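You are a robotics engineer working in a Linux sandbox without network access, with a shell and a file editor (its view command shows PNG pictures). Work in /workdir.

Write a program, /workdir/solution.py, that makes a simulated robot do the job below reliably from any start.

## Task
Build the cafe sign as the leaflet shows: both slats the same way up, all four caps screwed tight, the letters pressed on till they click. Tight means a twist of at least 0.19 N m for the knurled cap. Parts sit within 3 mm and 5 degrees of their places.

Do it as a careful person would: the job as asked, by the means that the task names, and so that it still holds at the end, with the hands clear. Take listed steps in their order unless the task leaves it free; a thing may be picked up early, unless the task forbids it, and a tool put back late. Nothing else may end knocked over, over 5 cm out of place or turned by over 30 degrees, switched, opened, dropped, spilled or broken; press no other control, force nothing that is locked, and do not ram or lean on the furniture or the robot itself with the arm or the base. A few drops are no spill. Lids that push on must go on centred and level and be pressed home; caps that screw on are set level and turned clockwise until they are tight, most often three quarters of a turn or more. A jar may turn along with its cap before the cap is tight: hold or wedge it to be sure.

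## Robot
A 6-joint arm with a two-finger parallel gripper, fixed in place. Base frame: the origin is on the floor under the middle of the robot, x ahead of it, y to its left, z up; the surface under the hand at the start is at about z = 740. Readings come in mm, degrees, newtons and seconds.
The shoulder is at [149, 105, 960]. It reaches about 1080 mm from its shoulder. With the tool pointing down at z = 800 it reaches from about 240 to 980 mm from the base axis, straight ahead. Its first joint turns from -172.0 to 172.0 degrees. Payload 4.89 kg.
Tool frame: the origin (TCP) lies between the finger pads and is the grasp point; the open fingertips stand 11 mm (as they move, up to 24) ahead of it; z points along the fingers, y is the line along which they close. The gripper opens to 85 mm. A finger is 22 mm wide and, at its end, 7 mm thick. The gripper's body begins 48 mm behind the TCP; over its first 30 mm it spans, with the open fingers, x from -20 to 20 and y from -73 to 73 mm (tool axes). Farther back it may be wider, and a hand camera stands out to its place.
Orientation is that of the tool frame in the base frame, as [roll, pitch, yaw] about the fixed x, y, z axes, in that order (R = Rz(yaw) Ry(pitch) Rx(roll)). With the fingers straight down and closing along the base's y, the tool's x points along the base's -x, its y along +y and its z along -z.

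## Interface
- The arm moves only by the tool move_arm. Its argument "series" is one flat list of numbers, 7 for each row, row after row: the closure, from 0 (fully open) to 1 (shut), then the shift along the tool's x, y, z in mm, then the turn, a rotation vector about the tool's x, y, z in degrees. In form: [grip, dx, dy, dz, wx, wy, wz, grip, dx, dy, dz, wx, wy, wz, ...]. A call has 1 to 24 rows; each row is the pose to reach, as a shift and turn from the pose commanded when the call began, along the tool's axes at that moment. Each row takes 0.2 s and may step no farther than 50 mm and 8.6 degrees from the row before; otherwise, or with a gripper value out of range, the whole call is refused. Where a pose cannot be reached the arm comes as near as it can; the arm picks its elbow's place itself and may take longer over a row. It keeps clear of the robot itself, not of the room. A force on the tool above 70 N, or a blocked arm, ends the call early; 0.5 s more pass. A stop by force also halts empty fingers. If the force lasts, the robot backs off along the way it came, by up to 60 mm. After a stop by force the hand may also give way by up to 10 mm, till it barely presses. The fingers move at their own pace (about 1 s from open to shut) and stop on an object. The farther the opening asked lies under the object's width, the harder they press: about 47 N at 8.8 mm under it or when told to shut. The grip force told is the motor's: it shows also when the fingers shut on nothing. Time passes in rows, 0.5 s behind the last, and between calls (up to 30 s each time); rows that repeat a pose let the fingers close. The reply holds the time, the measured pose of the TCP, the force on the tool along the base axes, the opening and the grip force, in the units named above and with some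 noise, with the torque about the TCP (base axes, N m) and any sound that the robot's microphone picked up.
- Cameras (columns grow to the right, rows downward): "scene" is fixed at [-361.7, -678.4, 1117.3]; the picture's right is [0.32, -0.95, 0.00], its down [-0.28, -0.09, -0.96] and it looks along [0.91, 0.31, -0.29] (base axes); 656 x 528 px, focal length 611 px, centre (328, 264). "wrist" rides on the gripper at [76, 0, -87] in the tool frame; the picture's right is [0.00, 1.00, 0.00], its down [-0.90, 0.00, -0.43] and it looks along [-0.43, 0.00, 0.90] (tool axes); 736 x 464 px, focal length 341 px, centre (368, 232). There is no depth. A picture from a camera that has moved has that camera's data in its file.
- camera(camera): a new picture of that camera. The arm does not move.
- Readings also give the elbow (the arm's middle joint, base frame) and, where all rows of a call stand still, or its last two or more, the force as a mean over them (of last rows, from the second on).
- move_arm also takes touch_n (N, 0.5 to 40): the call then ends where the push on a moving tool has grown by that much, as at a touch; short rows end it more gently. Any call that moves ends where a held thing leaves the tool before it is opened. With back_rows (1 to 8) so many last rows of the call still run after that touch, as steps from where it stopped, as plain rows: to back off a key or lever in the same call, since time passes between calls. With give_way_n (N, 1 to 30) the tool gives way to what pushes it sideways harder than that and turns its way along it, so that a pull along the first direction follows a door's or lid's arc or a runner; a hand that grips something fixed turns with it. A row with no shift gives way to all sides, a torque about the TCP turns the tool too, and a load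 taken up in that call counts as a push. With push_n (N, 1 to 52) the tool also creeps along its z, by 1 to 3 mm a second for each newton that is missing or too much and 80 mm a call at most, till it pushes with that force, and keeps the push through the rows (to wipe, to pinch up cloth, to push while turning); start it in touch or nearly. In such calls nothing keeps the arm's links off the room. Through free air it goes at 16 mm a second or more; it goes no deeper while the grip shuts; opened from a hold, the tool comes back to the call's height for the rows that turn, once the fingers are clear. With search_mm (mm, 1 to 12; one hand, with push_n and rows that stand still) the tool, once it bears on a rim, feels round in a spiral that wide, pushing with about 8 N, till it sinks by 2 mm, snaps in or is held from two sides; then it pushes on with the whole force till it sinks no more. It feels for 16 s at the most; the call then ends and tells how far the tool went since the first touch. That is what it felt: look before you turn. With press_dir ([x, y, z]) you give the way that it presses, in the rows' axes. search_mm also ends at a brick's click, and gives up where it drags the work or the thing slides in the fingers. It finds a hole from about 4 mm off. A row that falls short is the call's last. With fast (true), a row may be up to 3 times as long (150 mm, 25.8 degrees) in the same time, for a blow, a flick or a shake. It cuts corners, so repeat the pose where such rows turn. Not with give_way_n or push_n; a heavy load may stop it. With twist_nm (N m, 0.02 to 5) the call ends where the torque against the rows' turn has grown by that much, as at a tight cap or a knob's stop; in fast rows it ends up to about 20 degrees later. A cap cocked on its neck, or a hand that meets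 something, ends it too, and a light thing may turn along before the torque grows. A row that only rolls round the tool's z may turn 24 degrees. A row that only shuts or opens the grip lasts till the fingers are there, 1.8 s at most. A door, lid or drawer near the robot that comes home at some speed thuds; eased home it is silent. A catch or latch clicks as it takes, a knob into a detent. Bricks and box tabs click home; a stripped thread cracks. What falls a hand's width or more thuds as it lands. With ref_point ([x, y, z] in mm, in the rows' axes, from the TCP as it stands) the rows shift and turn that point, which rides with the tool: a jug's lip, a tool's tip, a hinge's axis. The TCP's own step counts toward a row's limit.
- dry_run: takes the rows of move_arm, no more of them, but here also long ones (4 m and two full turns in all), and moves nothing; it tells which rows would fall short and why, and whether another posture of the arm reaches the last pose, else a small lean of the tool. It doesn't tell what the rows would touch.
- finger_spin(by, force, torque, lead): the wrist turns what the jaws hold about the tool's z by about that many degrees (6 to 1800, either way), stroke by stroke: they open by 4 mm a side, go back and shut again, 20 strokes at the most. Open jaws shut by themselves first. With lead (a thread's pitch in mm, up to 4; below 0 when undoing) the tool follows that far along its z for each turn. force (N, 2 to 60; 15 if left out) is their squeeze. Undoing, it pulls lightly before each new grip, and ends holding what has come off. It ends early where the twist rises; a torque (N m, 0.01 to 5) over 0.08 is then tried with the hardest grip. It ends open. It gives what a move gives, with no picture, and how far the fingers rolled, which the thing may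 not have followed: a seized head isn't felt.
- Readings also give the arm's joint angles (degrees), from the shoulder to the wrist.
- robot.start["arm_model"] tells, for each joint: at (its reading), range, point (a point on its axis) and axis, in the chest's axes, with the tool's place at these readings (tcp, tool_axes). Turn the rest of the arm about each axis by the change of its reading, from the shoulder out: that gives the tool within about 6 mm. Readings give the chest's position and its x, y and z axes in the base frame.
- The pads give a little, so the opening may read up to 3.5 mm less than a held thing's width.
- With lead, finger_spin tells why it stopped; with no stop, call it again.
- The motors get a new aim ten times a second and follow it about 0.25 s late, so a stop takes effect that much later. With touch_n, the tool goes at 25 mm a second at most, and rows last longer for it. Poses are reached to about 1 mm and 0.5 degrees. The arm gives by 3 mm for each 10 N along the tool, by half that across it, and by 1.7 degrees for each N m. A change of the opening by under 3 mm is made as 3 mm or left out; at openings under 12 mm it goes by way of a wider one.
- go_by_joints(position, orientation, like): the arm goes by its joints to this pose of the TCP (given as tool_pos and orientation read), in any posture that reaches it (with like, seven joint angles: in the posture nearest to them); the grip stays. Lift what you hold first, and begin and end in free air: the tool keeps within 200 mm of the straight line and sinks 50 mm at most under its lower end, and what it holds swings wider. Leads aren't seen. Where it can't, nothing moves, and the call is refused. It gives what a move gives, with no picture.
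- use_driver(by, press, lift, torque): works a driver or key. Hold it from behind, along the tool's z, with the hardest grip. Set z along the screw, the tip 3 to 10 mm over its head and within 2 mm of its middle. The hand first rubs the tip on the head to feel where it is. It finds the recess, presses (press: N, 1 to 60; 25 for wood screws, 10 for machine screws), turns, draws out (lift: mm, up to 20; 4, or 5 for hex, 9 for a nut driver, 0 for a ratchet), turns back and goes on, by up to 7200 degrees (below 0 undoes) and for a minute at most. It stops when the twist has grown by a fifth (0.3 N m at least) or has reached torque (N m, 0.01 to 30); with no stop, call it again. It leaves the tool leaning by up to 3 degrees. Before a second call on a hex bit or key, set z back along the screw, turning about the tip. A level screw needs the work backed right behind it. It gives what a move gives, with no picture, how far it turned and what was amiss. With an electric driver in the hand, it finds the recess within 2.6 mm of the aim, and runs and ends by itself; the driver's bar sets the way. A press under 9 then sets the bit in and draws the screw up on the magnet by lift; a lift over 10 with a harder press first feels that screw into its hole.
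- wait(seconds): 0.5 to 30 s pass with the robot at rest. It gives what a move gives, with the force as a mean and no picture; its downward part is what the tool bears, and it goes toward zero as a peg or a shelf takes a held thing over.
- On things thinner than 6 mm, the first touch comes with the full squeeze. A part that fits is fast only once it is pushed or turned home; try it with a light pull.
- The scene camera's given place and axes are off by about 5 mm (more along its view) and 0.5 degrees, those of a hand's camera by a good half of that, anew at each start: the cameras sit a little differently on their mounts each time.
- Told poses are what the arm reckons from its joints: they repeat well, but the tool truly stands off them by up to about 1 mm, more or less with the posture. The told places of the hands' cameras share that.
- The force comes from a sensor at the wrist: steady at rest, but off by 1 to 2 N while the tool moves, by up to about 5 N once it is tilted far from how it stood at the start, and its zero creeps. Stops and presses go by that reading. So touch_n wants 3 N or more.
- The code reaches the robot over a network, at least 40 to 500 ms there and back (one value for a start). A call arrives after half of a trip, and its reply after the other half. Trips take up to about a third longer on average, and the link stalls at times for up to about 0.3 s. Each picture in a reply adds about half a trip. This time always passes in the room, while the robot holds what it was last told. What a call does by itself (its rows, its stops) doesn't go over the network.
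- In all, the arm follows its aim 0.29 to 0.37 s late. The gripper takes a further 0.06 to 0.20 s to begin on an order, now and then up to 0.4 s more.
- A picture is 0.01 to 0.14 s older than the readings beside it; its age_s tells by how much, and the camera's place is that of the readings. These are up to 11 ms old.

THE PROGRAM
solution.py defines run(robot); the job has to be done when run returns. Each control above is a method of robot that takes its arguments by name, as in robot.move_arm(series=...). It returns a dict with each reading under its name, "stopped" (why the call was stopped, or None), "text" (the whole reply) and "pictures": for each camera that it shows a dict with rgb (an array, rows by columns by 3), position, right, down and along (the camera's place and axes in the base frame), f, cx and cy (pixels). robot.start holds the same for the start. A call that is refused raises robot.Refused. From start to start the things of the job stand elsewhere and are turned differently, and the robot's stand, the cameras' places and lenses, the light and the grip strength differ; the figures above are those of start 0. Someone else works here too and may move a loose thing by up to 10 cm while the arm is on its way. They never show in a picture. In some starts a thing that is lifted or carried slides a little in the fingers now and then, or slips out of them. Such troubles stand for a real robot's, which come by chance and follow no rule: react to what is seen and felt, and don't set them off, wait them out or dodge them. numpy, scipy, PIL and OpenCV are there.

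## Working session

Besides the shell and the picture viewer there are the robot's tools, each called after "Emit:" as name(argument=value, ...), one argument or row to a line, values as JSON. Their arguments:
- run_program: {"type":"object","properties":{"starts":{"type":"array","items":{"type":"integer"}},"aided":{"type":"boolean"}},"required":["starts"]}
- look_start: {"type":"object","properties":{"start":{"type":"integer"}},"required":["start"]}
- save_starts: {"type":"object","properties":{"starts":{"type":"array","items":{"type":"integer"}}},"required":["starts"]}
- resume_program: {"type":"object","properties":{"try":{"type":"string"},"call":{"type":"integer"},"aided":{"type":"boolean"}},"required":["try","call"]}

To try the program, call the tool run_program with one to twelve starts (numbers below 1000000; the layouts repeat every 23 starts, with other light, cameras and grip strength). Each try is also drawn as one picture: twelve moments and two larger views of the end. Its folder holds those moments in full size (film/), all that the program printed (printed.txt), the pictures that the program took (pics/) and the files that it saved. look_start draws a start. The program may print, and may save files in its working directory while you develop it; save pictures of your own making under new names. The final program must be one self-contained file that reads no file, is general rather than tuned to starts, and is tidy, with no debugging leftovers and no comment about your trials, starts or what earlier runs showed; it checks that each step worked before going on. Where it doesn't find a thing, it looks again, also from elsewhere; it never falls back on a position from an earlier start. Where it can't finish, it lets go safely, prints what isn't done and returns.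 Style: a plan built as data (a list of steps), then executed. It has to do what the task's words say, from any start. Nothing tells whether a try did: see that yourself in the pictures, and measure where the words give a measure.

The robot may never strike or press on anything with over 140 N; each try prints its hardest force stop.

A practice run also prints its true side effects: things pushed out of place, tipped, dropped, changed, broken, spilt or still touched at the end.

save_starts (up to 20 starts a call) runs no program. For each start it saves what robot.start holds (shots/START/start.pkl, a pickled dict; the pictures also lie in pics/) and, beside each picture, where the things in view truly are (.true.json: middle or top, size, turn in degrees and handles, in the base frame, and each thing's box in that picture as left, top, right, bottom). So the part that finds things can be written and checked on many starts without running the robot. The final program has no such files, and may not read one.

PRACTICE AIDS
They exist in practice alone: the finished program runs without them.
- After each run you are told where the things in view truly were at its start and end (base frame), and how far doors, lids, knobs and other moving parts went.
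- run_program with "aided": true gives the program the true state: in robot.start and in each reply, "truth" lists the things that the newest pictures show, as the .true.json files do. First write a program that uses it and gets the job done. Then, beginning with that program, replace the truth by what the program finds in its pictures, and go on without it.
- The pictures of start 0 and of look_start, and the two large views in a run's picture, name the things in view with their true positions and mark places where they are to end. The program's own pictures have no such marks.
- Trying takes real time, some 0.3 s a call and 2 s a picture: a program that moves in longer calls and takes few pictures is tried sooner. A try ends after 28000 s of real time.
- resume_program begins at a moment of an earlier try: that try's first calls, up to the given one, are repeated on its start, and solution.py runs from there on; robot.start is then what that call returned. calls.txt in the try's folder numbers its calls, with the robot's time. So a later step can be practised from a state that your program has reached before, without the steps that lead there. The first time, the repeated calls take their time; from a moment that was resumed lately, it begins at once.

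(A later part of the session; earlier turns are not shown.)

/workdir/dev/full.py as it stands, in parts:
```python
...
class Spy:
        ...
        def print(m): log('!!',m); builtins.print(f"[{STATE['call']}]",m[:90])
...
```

View /workdir/runs/055_start371/film.png

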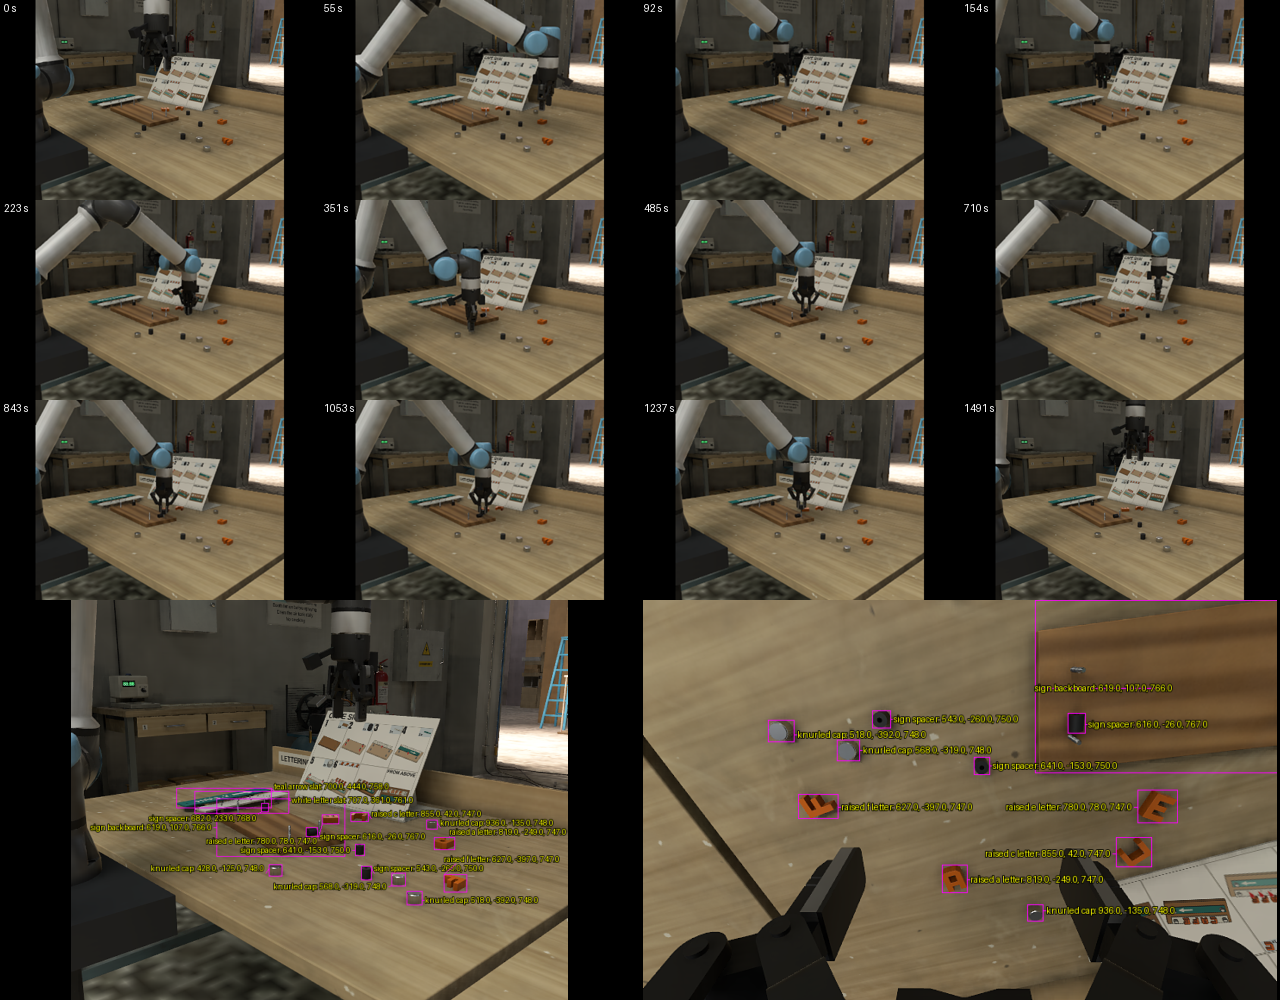

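View /workdir/runs/055_start375/film.png

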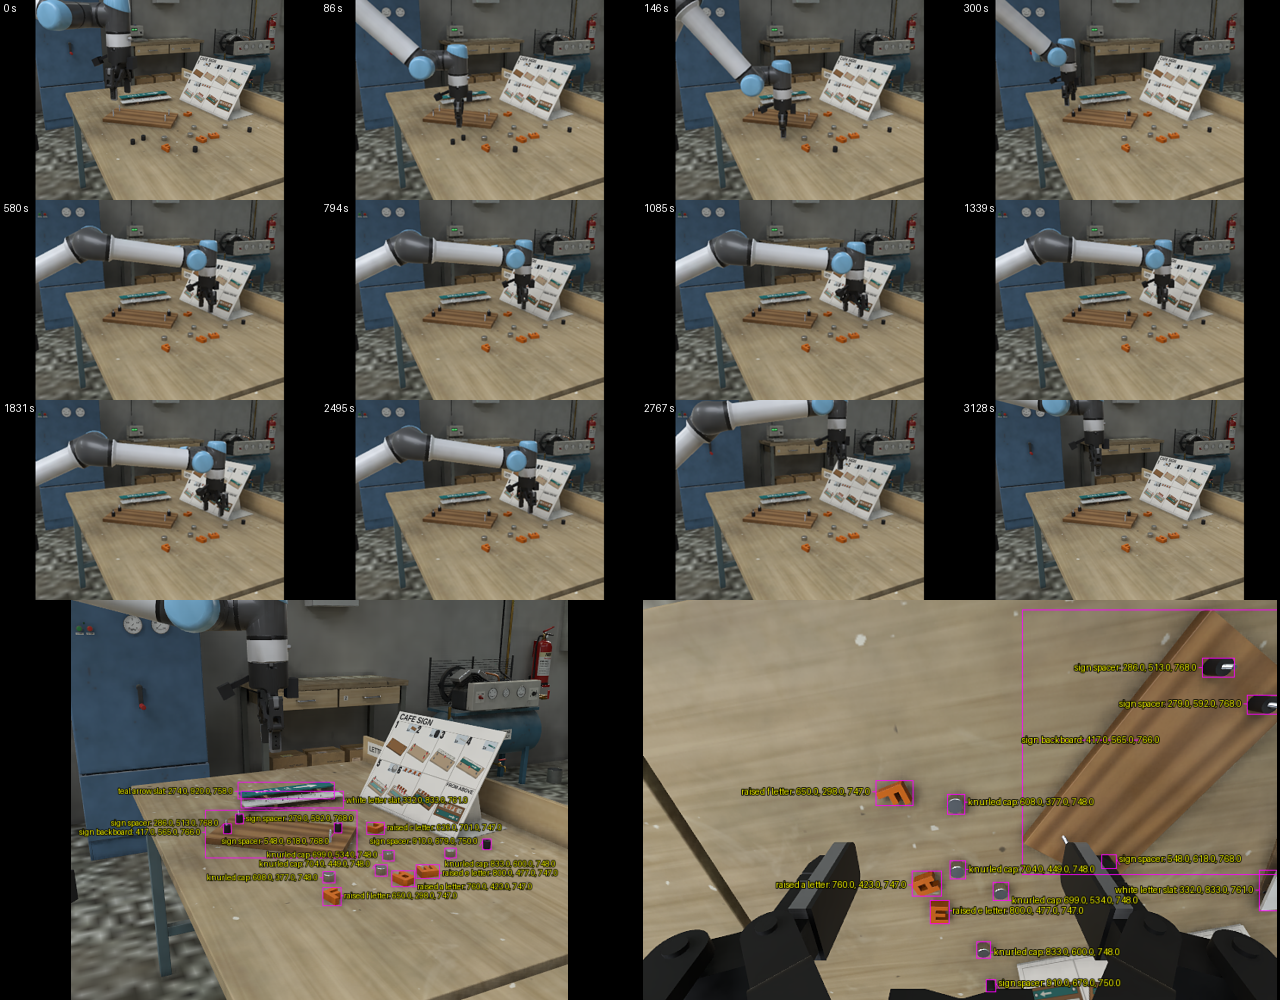

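```bash
cd /workdir && cp -r src src_055 && cp solution.py final_e.py && cat src/c_bench.py | sed -n 1,320p; cat dev/dbg.py; ls dev
```

```text
# ---------------------------------------------------------------- what is on the bench

CRUISE, LOOKOUT, SURVEY_HEIGHT = 100.0, 160.0, 305.0
CAMERA_IN_TOOL = np.array([76.4, 0.0, -87.4])
STUDS = grid([-STUD_X, STUD_X], [-STUD_Y, STUD_Y], [BOARD.height])


@dataclass(frozen=True)
class Seat:
    """A part's place on the board.

    The part rests `perch` above it on the tips of its studs or pins, and `rest` above it once it
    is on them but not yet fastened.
    """
    shape: Prism
    x: float
    y: float
    z: float
    perch: float
    rest: float = 0.0

    def on(self, board, gap=0.0):
        return board @ shift(self.x, self.y, self.z + gap)


WHITE_SEAT, TEAL_SEAT = Seat(WHITE_SLAT, 0, STUD_Y, 38, 14), Seat(TEAL_SLAT, 0, -STUD_Y, 38, 14)


class Bench:
    """Looks at the bench and keeps track of what lies where."""

    def __init__(self, robot):
        self.robot, self.arm = robot, Arm(robot)
        told = View(robot.start["pictures"]["wrist"]).told
        self.camera, self.gain = shift(*CAMERA_IN_TOOL @ self.arm.pose[:3, :3].T @ told[:3, :3]), 1.0
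        self.board = self.table = self.held = None
        self.loose, self.fitted, self.leaflet, self.racks = [], [], [], []
        self.surveys, self.poor_spots, self.tumbled, self.homes = 0, [], set(), {}

    def travel(self, *stops, height=CRUISE):
        """Moves the hand over the stops to the last one, by a detour if the leaflet stands in the way."""
        arm, points = self.arm, hand_points(85)[::3]
        height = max(height, CRUISE + max(lean_of(pose) for pose in (arm.pose, *stops)) - 30)
        for inward in (0, 60, 120, 180, 240):
            via = [shift(*turn(z=arm.polar(pose[:3, 3])[0])[:3, 0] * -inward) @ pose for pose in (arm.pose, *stops)]
            rows = arm.path([*via, stops[-1]], height)
            room = [min((thing.distance(apply(row, points)).min() for thing in self.leaflet), default=99)
                    for row in (arm.pose, *rows)]
            if min(room) >= min(20, room[0] - 2, room[-1] - 2):
                break
        if inward: log(' detour', inward, min(room), room[0], room[-1])  #DBG
        if not arm.follow(rows):
            raise Setback(arm.reply["stopped"]) if arm.reply["stopped"] else OutOfReach("the arm did not get there")

    def look(self, pose=None, height=CRUISE):
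        """A picture from the wrist, taken at rest, here or with the hand at the given pose."""
        if pose is not None:
            self.travel(pose, height=height)
        self.arm.rest()
        picture = self.robot.camera(camera="wrist")["pictures"]["wrist"]
        keep(picture, self)  #DBG
        return View(picture, self.camera, self.gain, self.arm.pose, self.arm.width)

    def look_from(self, poses, height=CRUISE):
        """Pictures from those of the poses that the arm gets to."""
        views = []
        for pose in poses:
            with suppress(OutOfReach):
                views.append(self.look(pose, height))
        return views

    def in_hand(self):
        return [Thing(self.held.shape, self.arm.pose @ self.held.pose)] if self.held else []

    def on_board(self):
        return ([Thing(STUD, self.board @ shift(*stud)) for stud in STUDS]
                + [Thing(seat.shape, seat.on(self.board)) for seat in self.fitted])

    def obstacles(self):
        return [Thing(BOARD, self.board), *self.on_board(), *self.loose, *self.leaflet, *self.racks]

    def covers(self):
        """The things that hide what is behind them, as far as they were seen clearly."""
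        return [thing for thing in self.obstacles() if thing.shape is not RACK and (
            thing.support > 0.8 or not (thing.shape.small and thing.standing))] + self.in_hand()

    def clearances(self, hand, opening, part=None):
        """How near the hand comes, on its way down to this pose, to the table and to each thing but the part."""
        points = apply(hand, hand_points(opening))
        tips = points[points[:, 2] < points[:, 2].min() + 10]
        points = np.vstack([points, *(tips + z * UP for z in range(4, 30, 4))])
        others = [thing for thing in self.obstacles() if thing is not part and not (
            thing.shape is RACK and part and thing.distance(part.place) < part.shape.radius + 10)]
        return np.array([5 * points[:, 2].min(), *(thing.distance(points).min() for thing in others)])

    def circle_round(self, place):
        """Close views of a place from as many sides as the arm gets to."""
        arm, poses = self.arm, []
        arm.opening = 85
        for heading in arm.polar(place)[0] + spread(135, 15):
            over = flat(*place[:2], CRUISE + place[2] / 2, heading)
            hands = (over @ shift(-back) @ HAND_DOWN for back in (45, 100, 155, 210))
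            poses += islice((hand for hand in hands if arm.reaches(hand) and self.clearances(hand, 85).min() > 20), 1)
        picks = np.unique(np.linspace(0, len(poses) - 1, 4).round().astype(int)) if poses else ()
        return self.look_from(poses[i] for i in picks)

    def table_spots(self, nearest, farthest):
        """Points that are surely on the table, since they lie among the things that were found on it."""
        points = lattice(self.board[:3, 3], 800, 20).reshape(-1, 3)
        distance = norm(points[:, :2] - self.arm.shoulder[:2], axis=1)
        return points[(self.table.find_simplex(points[:, :2]) >= 0) & (nearest < distance) & (distance < farthest)]

    def note(self, part, sure=False):
        """Notes a small part, in place of what older or poorer views showed there."""
        rivals = [old for old in self.loose if old.shape.small
                  and old.distance(part.middle) < (1 if sure and old.shape is not part.shape else 6)]
        if sure or all(part.blur < max(old.blur, 1.0) and part.support > old.support - 0.15 for old in rivals):
            self.loose = [old for old in self.loose if old not in rivals] + [part]

    def note_small(self, view):
        for part in find_small(view, [thing for thing in self.covers() if not (thing.shape.small and thing.standing)]):
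            self.note(part)

    def note_slats(self, views, centre, half):
        """Notes the slats that are still loose, on their rack or off it."""
        for seat in (TEAL_SEAT, WHITE_SEAT):
            for level in () if seat in self.fitted else (RACK.height, 0.0):
                pose = spot_large(views, seat.shape, centre, half, level, self.leaflet)
                if pose is not None and self.note_slat(views, seat.shape, pose):
                    break

    def note_slat(self, views, shape, pose):
        """Notes a slat if it lies about there. Its long edges fit anywhere along it, so several places are tried."""
        slack = TUMBLING if shape in self.tumbled else SLIDING
        slat = best(fit_large(views, shape, pose @ shift(x), slack) for x in spread(20, 5))
        log(' slat', shape.name, twist_of(slat.pose), slat.support)  #DBG
        if slat.support > 0.55:
            slat.pose = shift(z=max(0, -slat.corners[:, 2].min())) @ slat.pose
            self.loose = [old for old in self.loose if old.shape is not shape] + [slat]
            if shape not in self.homes or shape not in self.tumbled:
                self.homes[shape] = slat.pose
        return slat.support > 0.55

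    def examine(self, shape, place):
        """Looks from all sides for a small part that may lie any way up, and at what it may have knocked aside.

        Notes the part and gives it, or None.
        """
        views = self.circle_round(place)
        if not views:
            return None
        for thing in self.loose:
            if thing.shape.small and thing.standing and thing.distance(place) < 60:
                seen = fit(views, thing.shape, thing.pose, reaches=(12, *WIDE))
                thing.pose, thing.support = (seen if seen.support > 0.7 else thing).pose, seen.support
        part = find_fallen(views, shape, place, self.covers())
        log(' examine', shape.name, place, part and (part.middle, part.pose[2, :3], part.support)); [draw(v, [part], 'fallen', (), k - len(views) + 1) for k, v in enumerate(views) if part]  #DBG
        if part is None:
            return None
        if shape is SPACER and part.pose[:3, 2] @ (self.arm.shoulder - part.middle) < 0:
            part.pose = part.pose @ shift(z=shape.height) @ turn(x=180)
        if tilt_of(part.pose) < 8 and part.place[2] < 2:
            part.pose = flat(*part.middle[:2], 0, yaw_of(part.pose))
            part = part if shape.round else reread_letter(views, part)
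        self.note(part, sure=True)
        return part

    def hunt(self, shape, views, place, radius):
        """Searches for a lost small part: where its colour shows unexplained, then where it would not show."""
        blobs = [top for view in views for shapes, top in find_blobs(view, self.covers())
                 if shape in shapes and norm(top - view.eye) < 1.7 * view.eye[2]]
        blobs = [top for top in blobs if sum(25 < norm(top - other) < 90 for other in blobs) < 2]
        hidden = [place * [1, 1, 0], *apply(self.board, grid([-125, 0, 125], [-45, 45], [30]))]
        seen = []
        for spot in (spot for spots in (blobs, hidden) for spot in sorted(spots, key=lambda spot: norm(spot - place))):
            if norm((spot - place)[:2]) < radius and all(norm((spot - old)[:2]) > 35 for old in seen):
                seen.append(spot)
                if (part := self.examine(shape, spot)) and part.shape is shape:
                    return part
        return None

    def look_round(self, shape, place):
        """Notes what lies round a place from which a part has gone. Gives that part if a close search found it."""
        arm, (bearing, distance) = self.arm, self.arm.polar(place)
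        arm.opening = 85
        view = self.look(arm.above(arm.at_polar(bearing, distance - 60, 0), SURVEY_HEIGHT))
        self.note_slats([view], place, 400)
        part = self.hunt(shape, [view], place, 250) if shape.small and shape in self.tumbled else None
        self.note_small(view)
        return part

    def survey(self):
        """Looks over the bench from two rings of places, which differ from one survey to the next. Gives the views."""
        arm, scene = self.arm, View(self.robot.start["pictures"]["scene"])
        middle = arm.polar(scene.on_level(scene.centre, 0)[0] if self.board is None else self.board[:3, 3])[0]
        aside, ahead = [(0, 0), (14, 60), (-14, -60)][self.surveys % 3]
        way = 1 if arm.polar(arm.pose[:3, 3])[0] < middle else -1
        self.surveys, arm.opening = self.surveys + 1, 85
        places = [arm.at_polar(middle + aside + way * bearing, 450 + ahead, 0) for bearing in spread(45, 45)]
        views = self.look_from((arm.above(place, SURVEY_HEIGHT) for place in places), SURVEY_HEIGHT)
        if not views:
            raise OutOfReach("the arm does not get over the bench")
        if self.table is None:
            grounds = [np.median(view.rgb[view.free > 0], 0) for view in views]
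            balance = TABLE_COLOUR / min(grounds, key=lambda colour: colour[2] / colour[0])
            self.gain *= balance
            for view in views:
                view.rgb *= balance
        centre = self.spot_board(views, arm.at_polar(middle, 650, 0), 750)
        middle = middle if centre is None else arm.polar(centre[:3, 3])[0]
        places = [arm.at_polar(middle + aside - way * bearing, 750 + ahead, 0) for bearing in spread(48, 24)]
        views += self.look_from(arm.above(place, SURVEY_HEIGHT) for place in places if wood_share(views, place) > 0.5)
        board = self.spot_board(views, arm.at_polar(middle, 650, 0), 750)
        if board is None:
            raise Setback("the board is not to be seen")
        self.board, self.loose = board, []
        self.leaflet = find_leaflet(views, board[:3, 3]) or self.leaflet
        self.note_slats(views, board[:3, 3], 650)
        for view in views:
            self.note_small(view)
        if self.table is None:
            self.racks = racks_under([slat for slat in self.loose if slat.place[2] > 8])
            sure = [thing for thing in self.obstacles() if thing.support > 0.8 and thing.shape is not LEAFLET]
            self.table = Delaunay(np.vstack([thing.corners[:, :2] for thing in sure]))
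        log('survey', len(views), twist_of(board), [(t.shape.name, *t.place[:2].round().tolist(), round(t.support, 2)) for t in self.loose])  #DBG
        return views

    def calibrate_camera(self):
        """Looks at one bare spot of the table from all sides."""
        spots = self.table_spots(430, 740)
        room = np.min([np.minimum(thing.distance(spots) * (4 if thing.shape.small else 1), 260)
                       for thing in self.obstacles() + self.poor_spots], 0)
        room[np.min([thing.distance(spots) for thing in self.leaflet], 0, initial=999) < 180] = 0
        spot = spots[room.argmax()]
        self.poor_spots.append(Thing(CAP, shift(*spot)))
        frame = flat(*spot, self.arm.polar(spot)[0])
        self.travel(frame @ flat(0, 0, SURVEY_HEIGHT, 60) @ HAND_DOWN, height=0)
        views = [self.look(frame @ turn(*lean) @ flat(0, 0, distance, roll) @ HAND_DOWN) for *lean, roll, distance in (
            (0, 0, 135, 120), (25, 0, 60, 150), (0, 0, 0, 100), (0, -25, 0, 150),
            (0, 20, 0, 150), (-25, 0, -60, 150), (0, 0, -135, 120))]
        self.camera, level = calibrate(views, self.camera, spot, self.obstacles())
        self.arm.raise_table(level)
        bare = [rgb[seen] for rgb, seen in (view.colours(lattice(spot, 120, 5), self.obstacles()) for view in views)]
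        self.gain *= TABLE_COLOUR / np.median(np.vstack(bare), 0)

    def gauge_table(self):
        """Refines the table's level by how large the board looks."""
        self.view_board(RISING)
        log(' gauge', self.board[2, 3])  #DBG
        self.arm.raise_table(self.board[2, 3])
        self.board[2, 3] = 0

    def spot_board(self, views, centre, half):
        """The board's pose, found anew by its colour or by that of the white slat on it; or None."""
        seat = WHITE_SEAT if WHITE_SEAT in self.fitted else Seat(BOARD, 0, 0, 0, 0)
        pose = spot_large(views, seat.shape, centre, half, seat.z, self.leaflet + self.in_hand())
        if pose is None:
            return None
        slides = spread(45, 15) if seat is WHITE_SEAT else [0]
        pose = best(fit_large(views, seat.shape, pose @ shift(x), covers=self.in_hand()) for x in slides).pose
        if self.board is not None and pose[:3, 0] @ self.board[:3, 0] < 0:
            pose = pose @ turn(z=180)
        return pose @ inv(seat.on(np.eye(4)))

    def track_board(self, view, slack=SLIDING, least=0.5):
        """Corrects the board's pose, and tells whether it is still about where it was."""
        slats = [Thing(seat.shape, seat.on(np.eye(4))) for seat in self.fitted if not seat.shape.small]
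        sign = Stack([Thing(BOARD, np.eye(4)), *slats])
        held = [Thing(thing.shape, thing.pose @ shift(y=y)) for thing in self.in_hand() for y in (-3, 3)]
        seen = fit([view], sign, self.board, slack, self.on_board() + held + self.loose, (7, 4, 3))
        log(' board', twist_of(inv(self.board) @ seen.pose)[[0, 1, 5]], seen.support); draw(view, [Thing(m.shape, seen.pose @ m.pose) for m in sign.members], 'board', self.on_board() + self.in_hand())  #DBG
        if seen.support > least:
            self.board = seen.pose
        return seen.support > least

    def view_board(self, slack=SLIDING):
        """Looks across the whole board, after searching for it if it has been moved."""
        arm = self.arm
        for least in (0.8, 0.5):
            poses = [self.board @ turn(z=yaw) @ shift(x, 0, LOOKOUT) @ HAND_DOWN
                     for x in (0, -30, 30, -60, 60, -100, 100, -150, 150) for yaw in (90, -90)]
            poses = [pose for pose in poses if arm.reaches(pose) and abs(arm.posture(pose)[1]) < 115]
            if poses:
                view = self.look(min(poses[:2], key=lambda pose: norm(pose - self.board @ shift(z=LOOKOUT))
                                     + abs(arm.attitude(pose)[0] - arm.attitude(arm.pose)[0]) / 20))
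                if self.track_board(view, slack, least):
                    return view
            view = self.look(arm.above(self.board[:3, 3], SURVEY_HEIGHT))
            board = self.spot_board([view], self.board[:3, 3], 400)
            if board is not None:
                self.board = board
            elif not self.held:
                self.survey()
        raise Setback("the board is not where it was")

    def view_part(self, view, seat, gap):
        """The part at a seat as this view shows it, and whether it sits there as it should."""
        shape, pose = seat.shape, seat.on(self.board, gap)
        covers = [thing for thing in self.on_board() if norm(thing.place - seat.on(self.board)[:3, 3]) > 1]
        part = fit([view], shape, pose, (3, 3, 0, 0, 0, 3) if shape.small else (3, 3, 5, 1, 3, 3), covers, WIDE)
        off = twist_of(inv(pose) @ part.pose)
        log(' check', shape.name, off, part.support); draw(view, [part], 'check', covers)  #DBG
        return part, part.support > 0.58 and norm(off[:3]) < 2.8 and all(abs(off[3:]) < (4, 1.2, 4))

    def sits(self, view, seat, gap=0.0):
        """Whether the part sits at its seat. Where this view leaves a doubt, two closer ones decide."""
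        if self.view_part(view, seat, gap)[1]:
            return True
        self.arm.opening = 85
        for roll in (45, -45):
            view = self.look(self.arm.above(seat.on(self.board)[:3, 3], CRUISE + 20) @ turn(z=roll))
            if self.track_board(view) and self.view_part(view, seat, gap)[1]:
                return True
        return False


def overlay(view,items,zoom=3,crop=None,covers=(),im=None):
    if im is None: im=cv2.resize(np.clip(view.rgb[:,:,::-1]+(1-view.free[...,None])*[25,0,0],0,255).astype('u1'),None,fx=zoom,fy=zoom,interpolation=cv2.INTER_CUBIC)
    allp=[]
    for shape,pose in items:
        for e in view.visible(shape,pose,covers):
            px=view.project(apply(pose,e.points)); q,n,f=view.match(e,pose,1.5); ok=f&(norm(q-px,axis=1)<1)
            for p,o in zip(px,ok): cv2.circle(im,tuple(int(v) for v in (p+.5)*zoom),2,(0,255,0) if o else (255,0,255),-1)
            allp.append(px)
    if crop and allp:
        c=np.vstack(allp); c=(c.min(0)+c.max(0))/2*zoom
        im=cv2.getRectSubPix(im,(crop,crop),(float(int(c[0]))+.5,float(int(c[1]))+.5))
    elif crop: im=cv2.resize(im,(crop,crop))
    return im
def tile(L,n):
    L=list(L); L+=[L[0]*0]*(-len(L)%n)
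    return np.vstack([np.hstack(L[i:i+n]) for i in range(0,len(L),n)])
import pickle,builtins
np.set_printoptions(suppress=True,precision=2,linewidth=250)
STATE=dict(call=0,t=0,pic=0,view=None,im=None,truth=None,live=False)
def fmt(x):
    if isinstance(x,(float,np.floating)): return f'{x:.2f}'
    if isinstance(x,(list,tuple,np.ndarray)): return '['+' '.join(fmt(v) for v in x)+']'
    return str(x)
def log(*a):
    line=f"{STATE['call']} {STATE['t']:.0f}s p{STATE['pic']} "+' '.join(fmt(x) for x in a)
    if STATE['live']: open('log.txt','a').write(line+'\n')
    else: builtins.print(line)
def keep(picture,bench):
    STATE['pic']+=1; p=dict(picture); p['png']=cv2.imencode('.jpg',p.pop('rgb'),[1,98,cv2.IMWRITE_JPEG_SAMPLING_FACTOR,cv2.IMWRITE_JPEG_SAMPLING_FACTOR_444])[1]
    pickle.dump(dict(pic=p,tool=bench.arm.pose,width=bench.arm.width,camera=bench.camera,gain=bench.gain,board=bench.board,truth=STATE['truth'],held=bench.held and (bench.held.shape.name,bench.held.pose),things=[(t.shape.name,t.pose) for t in (bench.obstacles() if bench.board is not None else [])]),open('views.pkl','ab'))
def draw(view,things,tag,covers=(),off=0):
    if STATE['live']: pickle.dump((STATE['pic']+off,tag,[(t.shape.name,t.pose) for t in things],[(t.shape.name,t.pose) for t in covers]),open('draws.pkl','ab'))
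class Spy:
    def __init__(s,r):
        global print
        s.r=r; STATE['live']=True
        def print(m): log('!!',m); builtins.print(f"[{STATE['call']}]",m[:90])
    def __getattr__(s,n):
        v=getattr(s.r,n)
        if n in('start','Refused'): return v
        def call(**k):
            STATE['call']+=1; r=v(**k); STATE['t']=r.get('time_s',STATE['t']); STATE['truth']=r.get('truth'); return r
        return call
C.pkl
R0.pkl
R1.pkl
a.jpg
a.png
b.png
base.py
cal1.py
cal2.py
collect.py
data.py
dbg.py
ed.py
fake.py
finalpics.py
full.py
lay.py
lay0.png
lay1.png
lg.sh
m_scene_0.jpg
m_scene_12.jpg
m_scene_18.jpg
m_scene_6.jpg
m_wrist_0.jpg
m_wrist_12.jpg
m_wrist_18.jpg
m_wrist_6.jpg
mkresume.py
mont.py
o0.txt
o1.txt
probe.py
probe2.py
proto.py
resume.py
rng.sh
show.py
stress.py
t1.py
t10.py
t11.py
t12.py
t2.py
t20.py
t21.py
t22.py
t23.py
t24.py
t25.py
t26.py
t27.py
t28.py
t29.py
t3.py
t30.py
t31.py
t32.py
t33.py
t34.py
t35.py
t36.py
t4.py
t5.py
t6.py
t7.py
t8.py
t9.py
tile.py
unused.py
v.py
```

```bash
cd /workdir && cat > /tmp/mont.py <<'E'
import sys,glob
from PIL import Image, ImageDraw
d,a,b,st,n=sys.argv[1],*map(int,sys.argv[2:6])
fs=sorted(glob.glob(d+'/pics/*_wrist.png'),key=lambda f:int(f.split('/')[-1].split('_')[0]))
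print(len(fs)); sel=list(enumerate(fs))[a:b:st]
W=1500//n;H=W*464//736
im=Image.new('RGB',(W*n,H*(-(-len(sel)//n))))
for k,(i,f) in enumerate(sel):
    p=Image.open(f).convert('RGB').resize((W,H)); ImageDraw.Draw(p).text((4,4),f"{i}:{f.split('/')[-1][:-10]}",fill=(255,255,0)); im.paste(p,((k%n)*W,(k//n)*H))
im.save('/tmp/m.jpg',quality=88)
E
python3 /tmp/mont.py runs/055_start371 22 52 1 5; cat dev/fake.py | head -60; cat dev/lg.sh; cat dev/show.py | head -40
```

```text
157
import sys; sys.argv=['x']; exec(open('dev/show.py').read())
import time
class R0:
    class Refused(Exception): pass
    def __init__(s,n): s.start=pickle.load(open(f'shots/{n%23}/start.pkl','rb'))
def bench(r,n):
    b=Builder(R0(int(r.split('start')[-1]))); d=getview(r,n).d; b.board=d['board']; b.camera=d['camera']; b.gain=d['gain']; T=[Thing(SH[k],p) for k,p in d['things']]
    b.leaflet=[t for t in T if t.shape is LEAFLET]; b.racks=racks_under([t for t in T if t.shape is RACK])
    seats=list({st.arguments[0]:0 for st in make_plan() if st.arguments})
    b.fitted=[s for s in seats if any(t.shape is s.shape and np.allclose(t.pose,s.on(b.board)) for t in T)]
    b.loose=[t for t in T if t.shape not in (LEAFLET,RACK,RAIL,BOARD,STUD) and not any(np.allclose(t.pose,s.on(b.board)) for s in b.fitted)]
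    T0=[Thing(SH[k],p) for k,p in getview(r,12).d['things']]
    b.table=Delaunay(np.vstack([apply(t.pose,t.shape.corners)[:,:2] for t in T0 if t.shape is not LEAFLET])); b.arm.pose=d['tool']; b.seats={s.shape:s for s in seats}
    return b
def cases(pat='runs/*/log.txt'):
    out=[]
    for f in sorted(glob.glob(pat)):
        for l in open(f):
            w=l.split()
            if len(w)>3 and w[3]=='CASE': out.append((f.split('/')[1],SH[w[4].replace('_',' ')],int(w[5]),int(w[6]),np.array(w[7:10],float),np.array(w[10:12]+[0],float)))
    return out
def crop(v,P,mm=70,out=200,items=()):
    im=overlay(v,items,2); c=v.project(np.array(P,float))*2; n=int(2*mm*v.focal/apply(inv(v.pose),P)[2])
    return cv2.resize(cv2.getRectSubPix(im,(n,n),tuple(map(float,c))),(out,out),interpolation=cv2.INTER_AREA)
#!/bin/bash
# lg.sh run  -> compact log
d=$(ls -d /workdir/runs/*$([[ $1 == *_* ]] && echo $1 || echo _start$1) | tail -1)
sed -E 's/stopped in row [0-9]*: //; s/the force on the tool changed by as much as was aske?/touch/; s/ +reply None//; s/-?0\.00([] ])/0\1/g; s/(\.[0-9])0([] ])/\1\2/g; s/ 0\./ ./g; s/-0\./-./g' $d/log.txt | cut -c1-${2:-170}
"""show.py cols scale run:pic[:crop] ..."""
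exec(open('dev/full.py').read())
import sys,glob
SH={s.name:s for s in [v for v in globals().values() if isinstance(v,Prism)]+list(LETTERS.values())}
def loadall(f):
    out=[]
    try:
        h=open(f,'rb')
        while True: out.append(pickle.load(h))
    except (EOFError,FileNotFoundError): return out
def rundir(r): return sorted(glob.glob(f'runs/*{r}' if '_' in r else f'runs/*_start{r}'))[-1]
_c={}
def getview(r,n):
    if r not in _c: _c[r]=loadall(rundir(r)+'/views.pkl')
    v=_c[r][n-1]; v['pic']['rgb']=cv2.imdecode(v['pic']['png'],1); w=View(v['pic'],v['camera'],v['gain'],v['tool'],v['width']); w.d=v; del v['pic']['rgb']; return w
if sys.argv[0].endswith('show.py'):
    L=[]; sc=float(sys.argv[2])
    for a in sys.argv[3:]:
        r,n,*c=a.split(':'); v=getview(r,int(n)); im=overlay(v,[],2); P=None
        for p,tag,T,C in loadall(rundir(r)+'/draws.pkl'):
            if p==int(n):
                im=overlay(v,[(SH[k],q) for k,q in T if k in SH],2,None,[Thing(SH[k],q) for k,q in C],im)
                if T and tag!='board': P=v.project(apply(T[0][1],[0,0,8]))*2
        if c: im=cv2.getRectSubPix(im,(int(c[0]),)*2,tuple(float(x) for x in ((2*int(c[1]),2*int(c[2])) if len(c)>1 else P if P is not None else (736,500))))
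        im=cv2.resize(im,None,fx=sc,fy=sc,interpolation=cv2.INTER_AREA); cv2.putText(im,a,(3,14),0,.5,(0,255,255),1); L.append(im)
    cv2.imwrite('dev/a.jpg',tile(L,int(sys.argv[1])))
```

View /tmp/m.jpg

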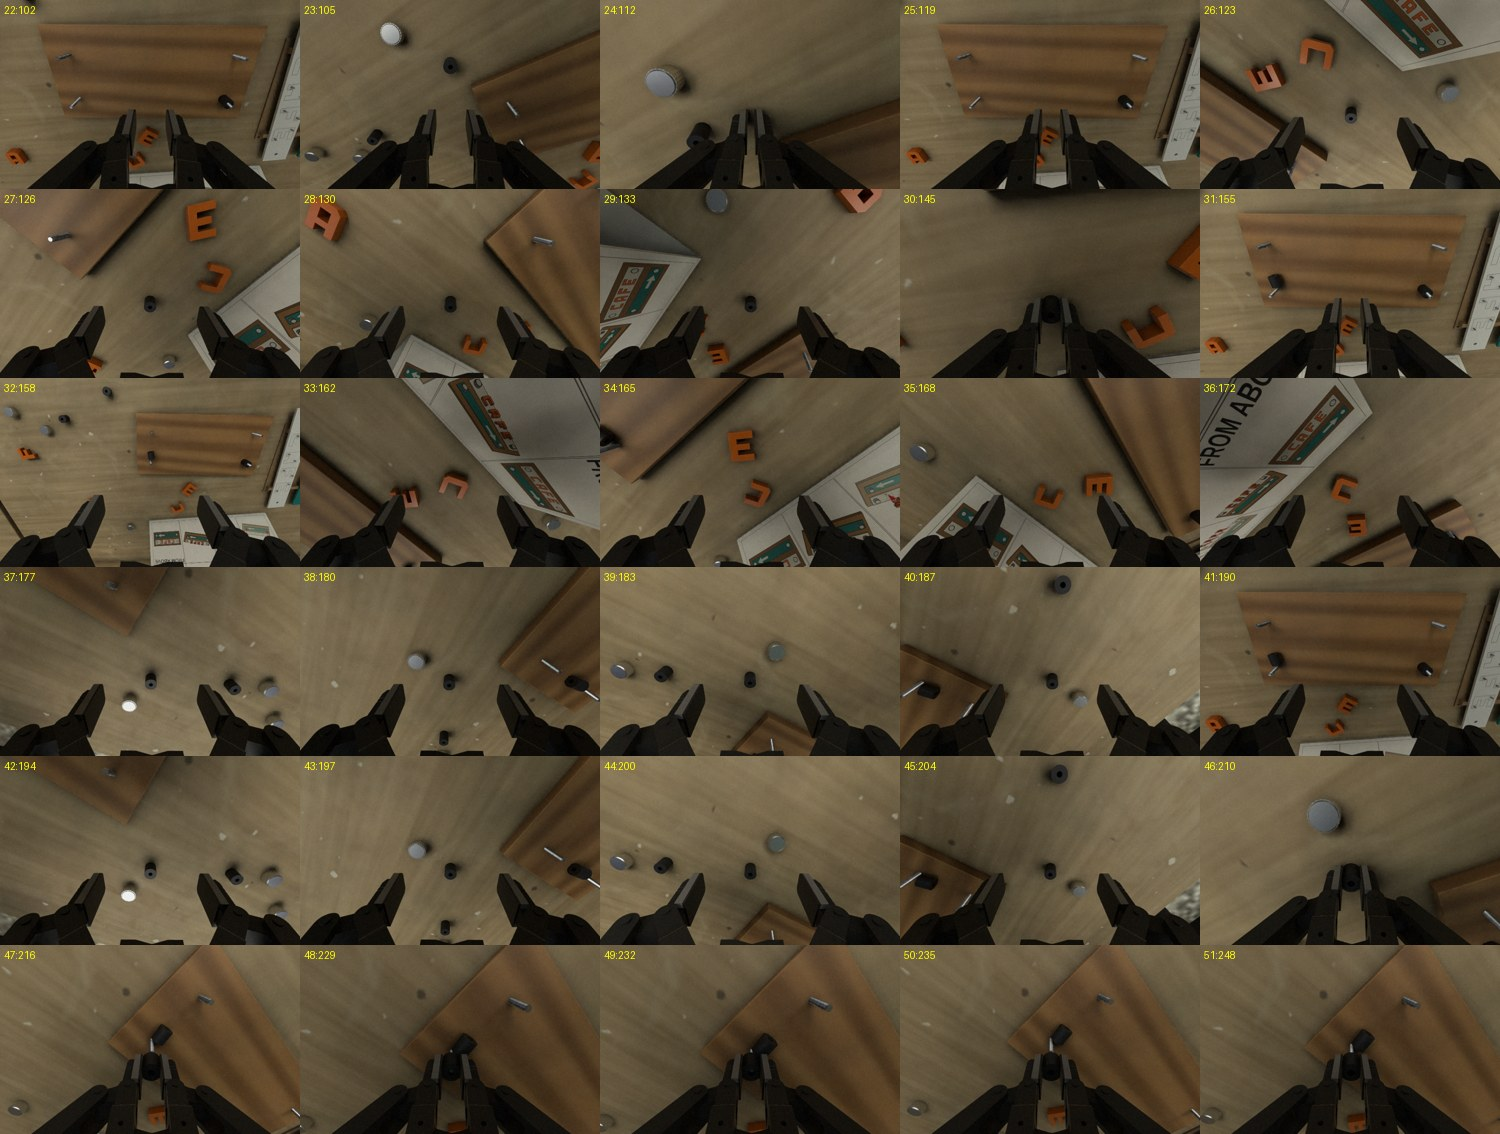

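```bash
cd /workdir && grep -n "^def \|^class " src/a_see.py; sed -n '/^def find_blobs/,/^def find_leaflet/p' src/a_see.py | head -190; sed -n '/^class View/,/^def /p' src/a_see.py | head -70
```

```text
9:def hues(rgb):
15:def lattice(centre, half, step):
20:def disc(radius, step):
24:def average(image, kernel):
39:def wood_share(views, place):
45:def spot_large(views, shape, centre, half, level=0.0, covers=()):
69:def fit_large(views, shape, pose, slack=SLIDING, covers=()):
77:def find_leaflet(views, near):
89:def racks_under(slats):
99:def read_letter(view, place):
125:def reread_letter(views, letter):
132:def find_blobs(view, covers):
147:def find_small(view, covers):
165:def edge_field(view, tone):
174:def bore_evidence(views, part):
186:def lies_firm(part, covers):
193:def stances(shape, aslant):
202:def likely_spots(views, shape, place, covers):
220:def find_fallen(views, shape, place, covers):
253:def match_grain(views, spot, covers, reach):
278:def calibrate(views, mount, spot, covers):
def find_blobs(view, covers):
    """Patches on the table of the size and colour of a small part: the shapes that each may be, and its top."""
    points = lattice(view.on_level(view.centre * [1, 0.6], 15)[0], 1.3 * view.eye[2], 2)
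    rgb, seen = view.colours(points, covers)
    red, blue, light = (hue * seen for hue in hues(rgb))
    ring = disc(40, 2) - np.pad(disc(30, 2), 5)
    wooden = average(seen & (blue < 0.1) & (light > -0.9), ring) > 0.45 * average(seen, ring)
    for shapes, hue, radius, least in ((list(LETTERS.values()), red, 20, 0.13), ([SPACER], blue - light, 8, 0.55),
                                       ([CAP], blue.clip(0), 10, 0.22)):
        ground = cv2.morphologyEx(cv2.blur(hue, (3, 3)), cv2.MORPH_OPEN, disc(30, 2))
        blobs = average(hue - ground, disc(radius, 2))
        for top in points[(blobs >= cv2.dilate(blobs, disc(radius + 8, 2))) & (blobs > least) & wooden & seen]:
            yield shapes, top


def find_small(view, covers):
    """The spacers, caps and letters that stand on the table."""
    things = []
    for (shape, *_), top in find_blobs(view, covers):
        places = [view.on_level(view.project(top), z)[0] - z * UP for z in (15, 10, 5)]
        if shape.round:
            thing = best(fit([view], shape, shift(*place), reaches=WIDE) for place in places)
        else:
            thing = read_letter(view, places[0])
        if (thing.support > (0.65 if shape.round else 0.45) and thing.blur < 2.2
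                and all(other.distance(thing.place) > 5 for other in things)
                and view.shows(thing.corners).mean() > 0.85):
            things.append(thing)
    return things


# ---------------------------------------------------------------- finding a part that has fallen

def edge_field(view, tone):
    """For each pixel the direction of the edge near it, as a doubled angle, weighted by how plain it is."""
    image = cv2.GaussianBlur(view.rgb @ np.float32(tone) if tone else view.rgb, (0, 0), 1)
    down, right = np.gradient(np.atleast_3d(image), axis=(0, 1))
    field = ((right + 1j * down) ** 2).mean(2)
    field *= view.free / (abs(field) + 9)
    return cv2.GaussianBlur(np.dstack([field.real, field.imag]).astype(np.float32), (0, 0), 2)


def bore_evidence(views, part):
    """Above zero if the views that face the part's underside show its bores as dark spots; below if they don't."""
    depths, ring = [], at_height(circle(4.8 if part.shape.round else 3.2, count=12), 0)
    for view in views:
        for bore in part.shape.bores if unit(apply(inv(part.pose), view.eye))[2] < -0.2 else ():
            rgb, seen = view.colours(apply(part.pose, bore + np.array([0.25 * ring, ring])))
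            if seen.all():
                inside, outside = np.log(rgb[..., 0] + 10)
                depths.append(np.percentile(outside, 30) - np.percentile(inside, 30))
    return 0.5 * (np.clip(depths, 0, 0.5) - 0.15).sum() / (len(depths) + 1)


def lies_firm(part, covers):
    """Whether the part lies level, on the table or on top of one of these things."""
    feet = part.corners[part.corners[:, 2] < part.corners[:, 2].min() + 2]
    room = min(feet[:, 2].min(), *(cover.distance(feet).min() for cover in covers))
    return room < 4 and not 10 < tilt_of(part.pose) % 90 < 80


def stances(shape, aslant):
    """Turns about the shape's middle that put one of its faces on top, or one of its edges or corners."""
    tops = [top for top in grid(*[(-1, 0, 1)] * 3) if top.any() and (abs(top).sum() > 1) == aslant]
    for top in tops:
        if not shape.round or top[1] == 0 <= top[0]:
            for yaw in range(0, 360, 360 if shape.round and top[0] == 0 else 15):
                yield turn(z=yaw) @ upturn(top) @ shift(z=-shape.height / 2)


def likely_spots(views, shape, place, covers):
    """Where round this place the middle of a small part can be, going by its colour; and which views see there."""
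    spots = grid(spread(75, 3), spread(75, 3), np.arange(7, 66, 3))
    spots = spots[norm(spots[:, :2], axis=1) < 77] + place * [1, 1, 0]
    room = np.min([cover.distance(spots) for cover in covers], 0)
    spots = spots[(room > 6) & (np.minimum(room, spots[:, 2]) < shape.radius + 4)]
    votes, sights = 0, []
    for view in views:
        tops = spots + 5 * UP
        hidden = [cover.hides(tops, view.eye) for cover in covers]
        colour = cv2.GaussianBlur(COLOURED[shape](*hues(view.rgb)) * view.free, (0, 0), 0.8 * shape.radius)
        sights.append(view.shows(tops) & ~np.any(hidden, 0))
        votes = votes + sights[-1] * sample(colour, view.project(tops))
    votes = votes / (np.sum(sights, 0) + 1)
    likely = votes > max(0.08, 0.55 * votes.max(initial=0))
    return spots[likely], np.array(sights)[:, likely]


def find_fallen(views, shape, place, covers):
    """A small part near this place that is none of the covers; or None. Its colour tells where, its edges how."""
    spots, sights = likely_spots(views, shape, place, covers)
    fields, found = [edge_field(view, shape.tone) for view in views], []
    for aslant in (False, True) if len(spots) else ():
        guesses = []
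        for stance in stances(shape, aslant):
            pose, score, count = shift(*spots.mean(0)) @ stance, 0, 10
            for view, field, sight in zip(views, fields, sights):
                for edges in shape.edges(apply(inv(pose), view.eye), pose[2, :3]):
                    edges = edges.only(slice(None, None, 2))
                    normals = view.normals(edges, pose)[1] @ [1, 1j]
                    values = sample(field, view.project(spots + apply(stance, edges.points)[:, None])) @ [1, 1j]
                    score, count = score + sight * (normals ** -2 @ values).real, count + sight * len(normals)
            score = score / count
            guesses.append(Thing(shape, shift(*spots[score.argmax()]) @ stance, score.max()))
        for guess in sorted(guesses, key=lambda guess: -guess.support)[:8]:
            part = fit(views, shape, guess.pose, ROCKING, covers, WIDE[1:] if shape.round else WIDE)
            part.support += bore_evidence(views, part) - 0.15 * (not lies_firm(part, covers))
            if all(cover.shape is STUD or cover.distance(part.middle) > 1 for cover in covers):
                found.append(part)
        if found and best(found).support > 0.75:
            break
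    if not found or (part := best(found)).support < 0.62:
        return None
    if shape is CAP:
        flipped = fit(views, shape, part.pose @ shift(z=shape.height) @ turn(x=180), ROCKING, covers, WIDE[1:])
        part.pose = max(part, flipped, key=lambda way: bore_evidence(views, way)).pose
    return part


# ---------------------------------------------------------------- the wrist camera's true seat

def match_grain(views, spot, covers, reach):
    """Specks of the table top that two views show: those views, both pixels, and how sharp the match is."""
    step, patch = 0.8, 12
    points, maps = lattice(spot, 200, step), []
    for view in views:
        rgb, seen = view.colours(points, covers)
        light = hues(rgb)[2]
        grain = cv2.GaussianBlur(light, (0, 0), 1.3) - cv2.GaussianBlur(light, (0, 0), 5)
        maps.append((grain, cv2.erode(seen.astype(np.uint8), np.ones((2 * (patch + reach) + 9,) * 2), borderValue=0)))
    for (a, (grain, seen)), (b, (other, also)) in combinations(enumerate(maps), 2):
        specks = cv2.goodFeaturesToTrack(grain, 60, 0.001, 14, mask=seen & also, blockSize=9)
        for j, i in () if specks is None else specks[:, 0].astype(int):
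            score = cv2.matchTemplate(*(image[i - r:i + r + 1, j - r:j + r + 1] for image, r in
                                        ((other, patch + reach), (grain, patch))), cv2.TM_CCOEFF_NORMED)
            u, v = np.unravel_index(score.argmax(), score.shape)
            if score[u, v] < 0.85 or min(u, v) == 0 or max(u, v) == 2 * reach:
                continue
            slope = np.array(np.gradient(score[u - 1:u + 2, v - 1:v + 2], edge_order=2))
            bend, axes = np.linalg.eigh(-np.array(np.gradient(slope, axis=(1, 2)))[..., 1, 1])
            if bend[0] > 0.004:
                moved = np.r_[[u - reach, v - reach] + axes @ (slope[:, 1, 1] @ axes / bend), 0] * step
                yield ((a, b), (views[a].project(points[i, j]), views[b].project(points[i, j] + moved)),
                       axes * np.sqrt(bend / (1.02 - score[u, v])))


def calibrate(views, mount, spot, covers):
    """The camera's mount and the table's level that make all views agree about the table top."""
    told, answer = np.array([view.told for view in views]), np.zeros(7)
    for reach in (16, 4):
        specks = list(match_grain(views, spot + answer[6] * UP, covers, reach))
        if len(specks) < 40:
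            raise Setback("the table top shows too little grain to calibrate the camera on")
        pairs, pixels, weights = map(np.array, zip(*specks))
        rays = np.dstack([(pixels - views[0].centre) / views[0].focal, np.ones(pairs.shape)])

        def misses(values):
            cameras = (told @ mount @ motion(values[:6]))[pairs]
            eyes, ways = cameras[..., :3, 3], np.einsum("nvij,nvj->nvi", cameras[..., :3, :3], rays)
            hits = eyes + ways * (values[6] - eyes[..., 2:]) / ways[..., 2:]
            apart = 200 * (hits[:, 0, :2] - hits[:, 1, :2]) / (eyes - hits)[..., 2:].mean(1)
            return np.einsum("ni,nij->nj", apart, weights).ravel()

        for scale in (2.0, 0.25):
            answer = least_squares(misses, answer, loss="cauchy", f_scale=scale).x
        for view in views:
            view.pose = view.told @ mount @ motion(answer[:6])
        log('cal', len(specks), answer, np.median(abs(misses(answer))))  #DBG
    if np.median(abs(misses(answer))) > 0.5:
        raise Setback("the views of the table top do not agree")
    return mount @ motion(answer[:6]), answer[6]
```

```bash
cd /workdir && python3 /tmp/mont.py runs/055_start375 44 69 1 5; sed -n '/^class Arm/,/def follow/p' src/b_arm.py
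```

```text
872
class Arm:
    """Moves the hand to absolute poses and keeps the newest readings."""

    def __init__(self, robot):
        self.robot, self.table, self.sounds = robot, TABLE_HEIGHT, ""
        self.note(robot.start)
        self.opening = self.width
        model = robot.start["arm_model"]
        point, axis = np.array(model["point"]), np.array(model["axis"])
        self.shoulder = point[0] + robot.start["chest position"] - UP * TABLE_HEIGHT
        self.side_offset = (point[5] - point[0]) @ axis[1]
        self.links = [norm(np.cross(point[b] - point[a], axis[1])) for a, b in ((1, 3), (3, 4))]
        self.wrist_offset = abs((point[6] - point[5]) @ axis[5])
        self.hand_length = abs((model["tcp"] - point[5]) @ axis[6])

    def note(self, reply):
        self.reply, self.width = reply, reply["width"]
        self.sounds += str(reply.get("heard") or "")
        if reply.get("heard") or reply.get("stopped"): log('   reply', reply.get("heard"), (reply.get("stopped") or '')[:70], reply['tool_pos'], reply['force'], reply['wrist_torque'], reply['width'])  #DBG
        self.pose = shift(*np.subtract(reply["tool_pos"], UP * self.table))
        self.pose[:3, :3] = Rotation.from_euler("xyz", reply["orientation"], degrees=True).as_matrix()

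    def rest(self, seconds=0.5):
        """Stands still, and gives the weight that the hand feels meanwhile."""
        self.note(self.robot.wait(seconds=seconds))
        return -self.reply["force"][2]

    def raise_table(self, level):
        """Counts heights from this level from now on."""
        self.table, self.pose = self.table + level, shift(z=-level) @ self.pose

    def polar(self, point):
        """Bearing and distance of a point from the first joint's axis."""
        x, y = point[:2] - self.shoulder[:2]
        return np.degrees(np.arctan2(y, x)), np.hypot(x, y)

    def at_polar(self, bearing, distance, z):
        return apply(shift(*self.shoulder[:2]) @ turn(z=bearing), (distance, 0, z))

    def above(self, place, z):
        """The hand pointing down over a place, or as near as it gets, its camera on the robot's side."""
        bearing, distance = self.polar(place)
        return flat(*self.at_polar(bearing, np.clip(distance, NEAREST + 60, 820), z), bearing) @ HAND_DOWN

    def posture(self, pose):
        """How much more the arm could stretch at this pose, and how far its last joint is rolled."""
        wrist = apply(pose, -UP * self.hand_length)
        bearing, distance = self.polar(wrist)
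        side = turn(z=bearing - np.degrees(np.arcsin(min(1, self.side_offset / distance))))[:3, 1]
        back = unit(np.cross(side, pose[:3, 2]))
        span = norm(np.cross(wrist + self.wrist_offset * back - self.shoulder, side))
        roll = np.degrees(np.arctan2(back @ pose[:3, 1], back @ pose[:3, 0]))
        return sum(self.links) - span, roll

    def reaches(self, pose, spare=8.0):
        """Whether the arm gets there. Fingers that point far back at the robot would bring the forearm low."""
        (left, roll), (bearing, distance) = self.posture(pose), self.polar(pose[:3, 3])
        outward = turn(z=bearing)[:3, 0] @ pose[:3, 2]
        return (spare < left < MOST_FOLDED - spare and abs(roll) < 169 and distance > NEAREST
                and outward > 0.8 * pose[2, 2])

    def within_reach(self, pose):
        """The pose, shifted in or out as far as the elbow needs."""
        bearing, distance = self.polar(pose[:3, 3])
        outward = turn(z=bearing)[:3, 0]
        nearest = np.interp(pose[2, 3], (160, 305), (NEAREST, NEAREST_WHEN_HIGH))
        pose = shift(*outward * max(0, nearest - distance)) @ pose
        for _ in range(6):
            left = self.posture(pose)[0]
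            pose = shift(*outward * (left - np.clip(left, 2, MOST_FOLDED))) @ pose
        return pose

    def follow(self, poses, **options):
```

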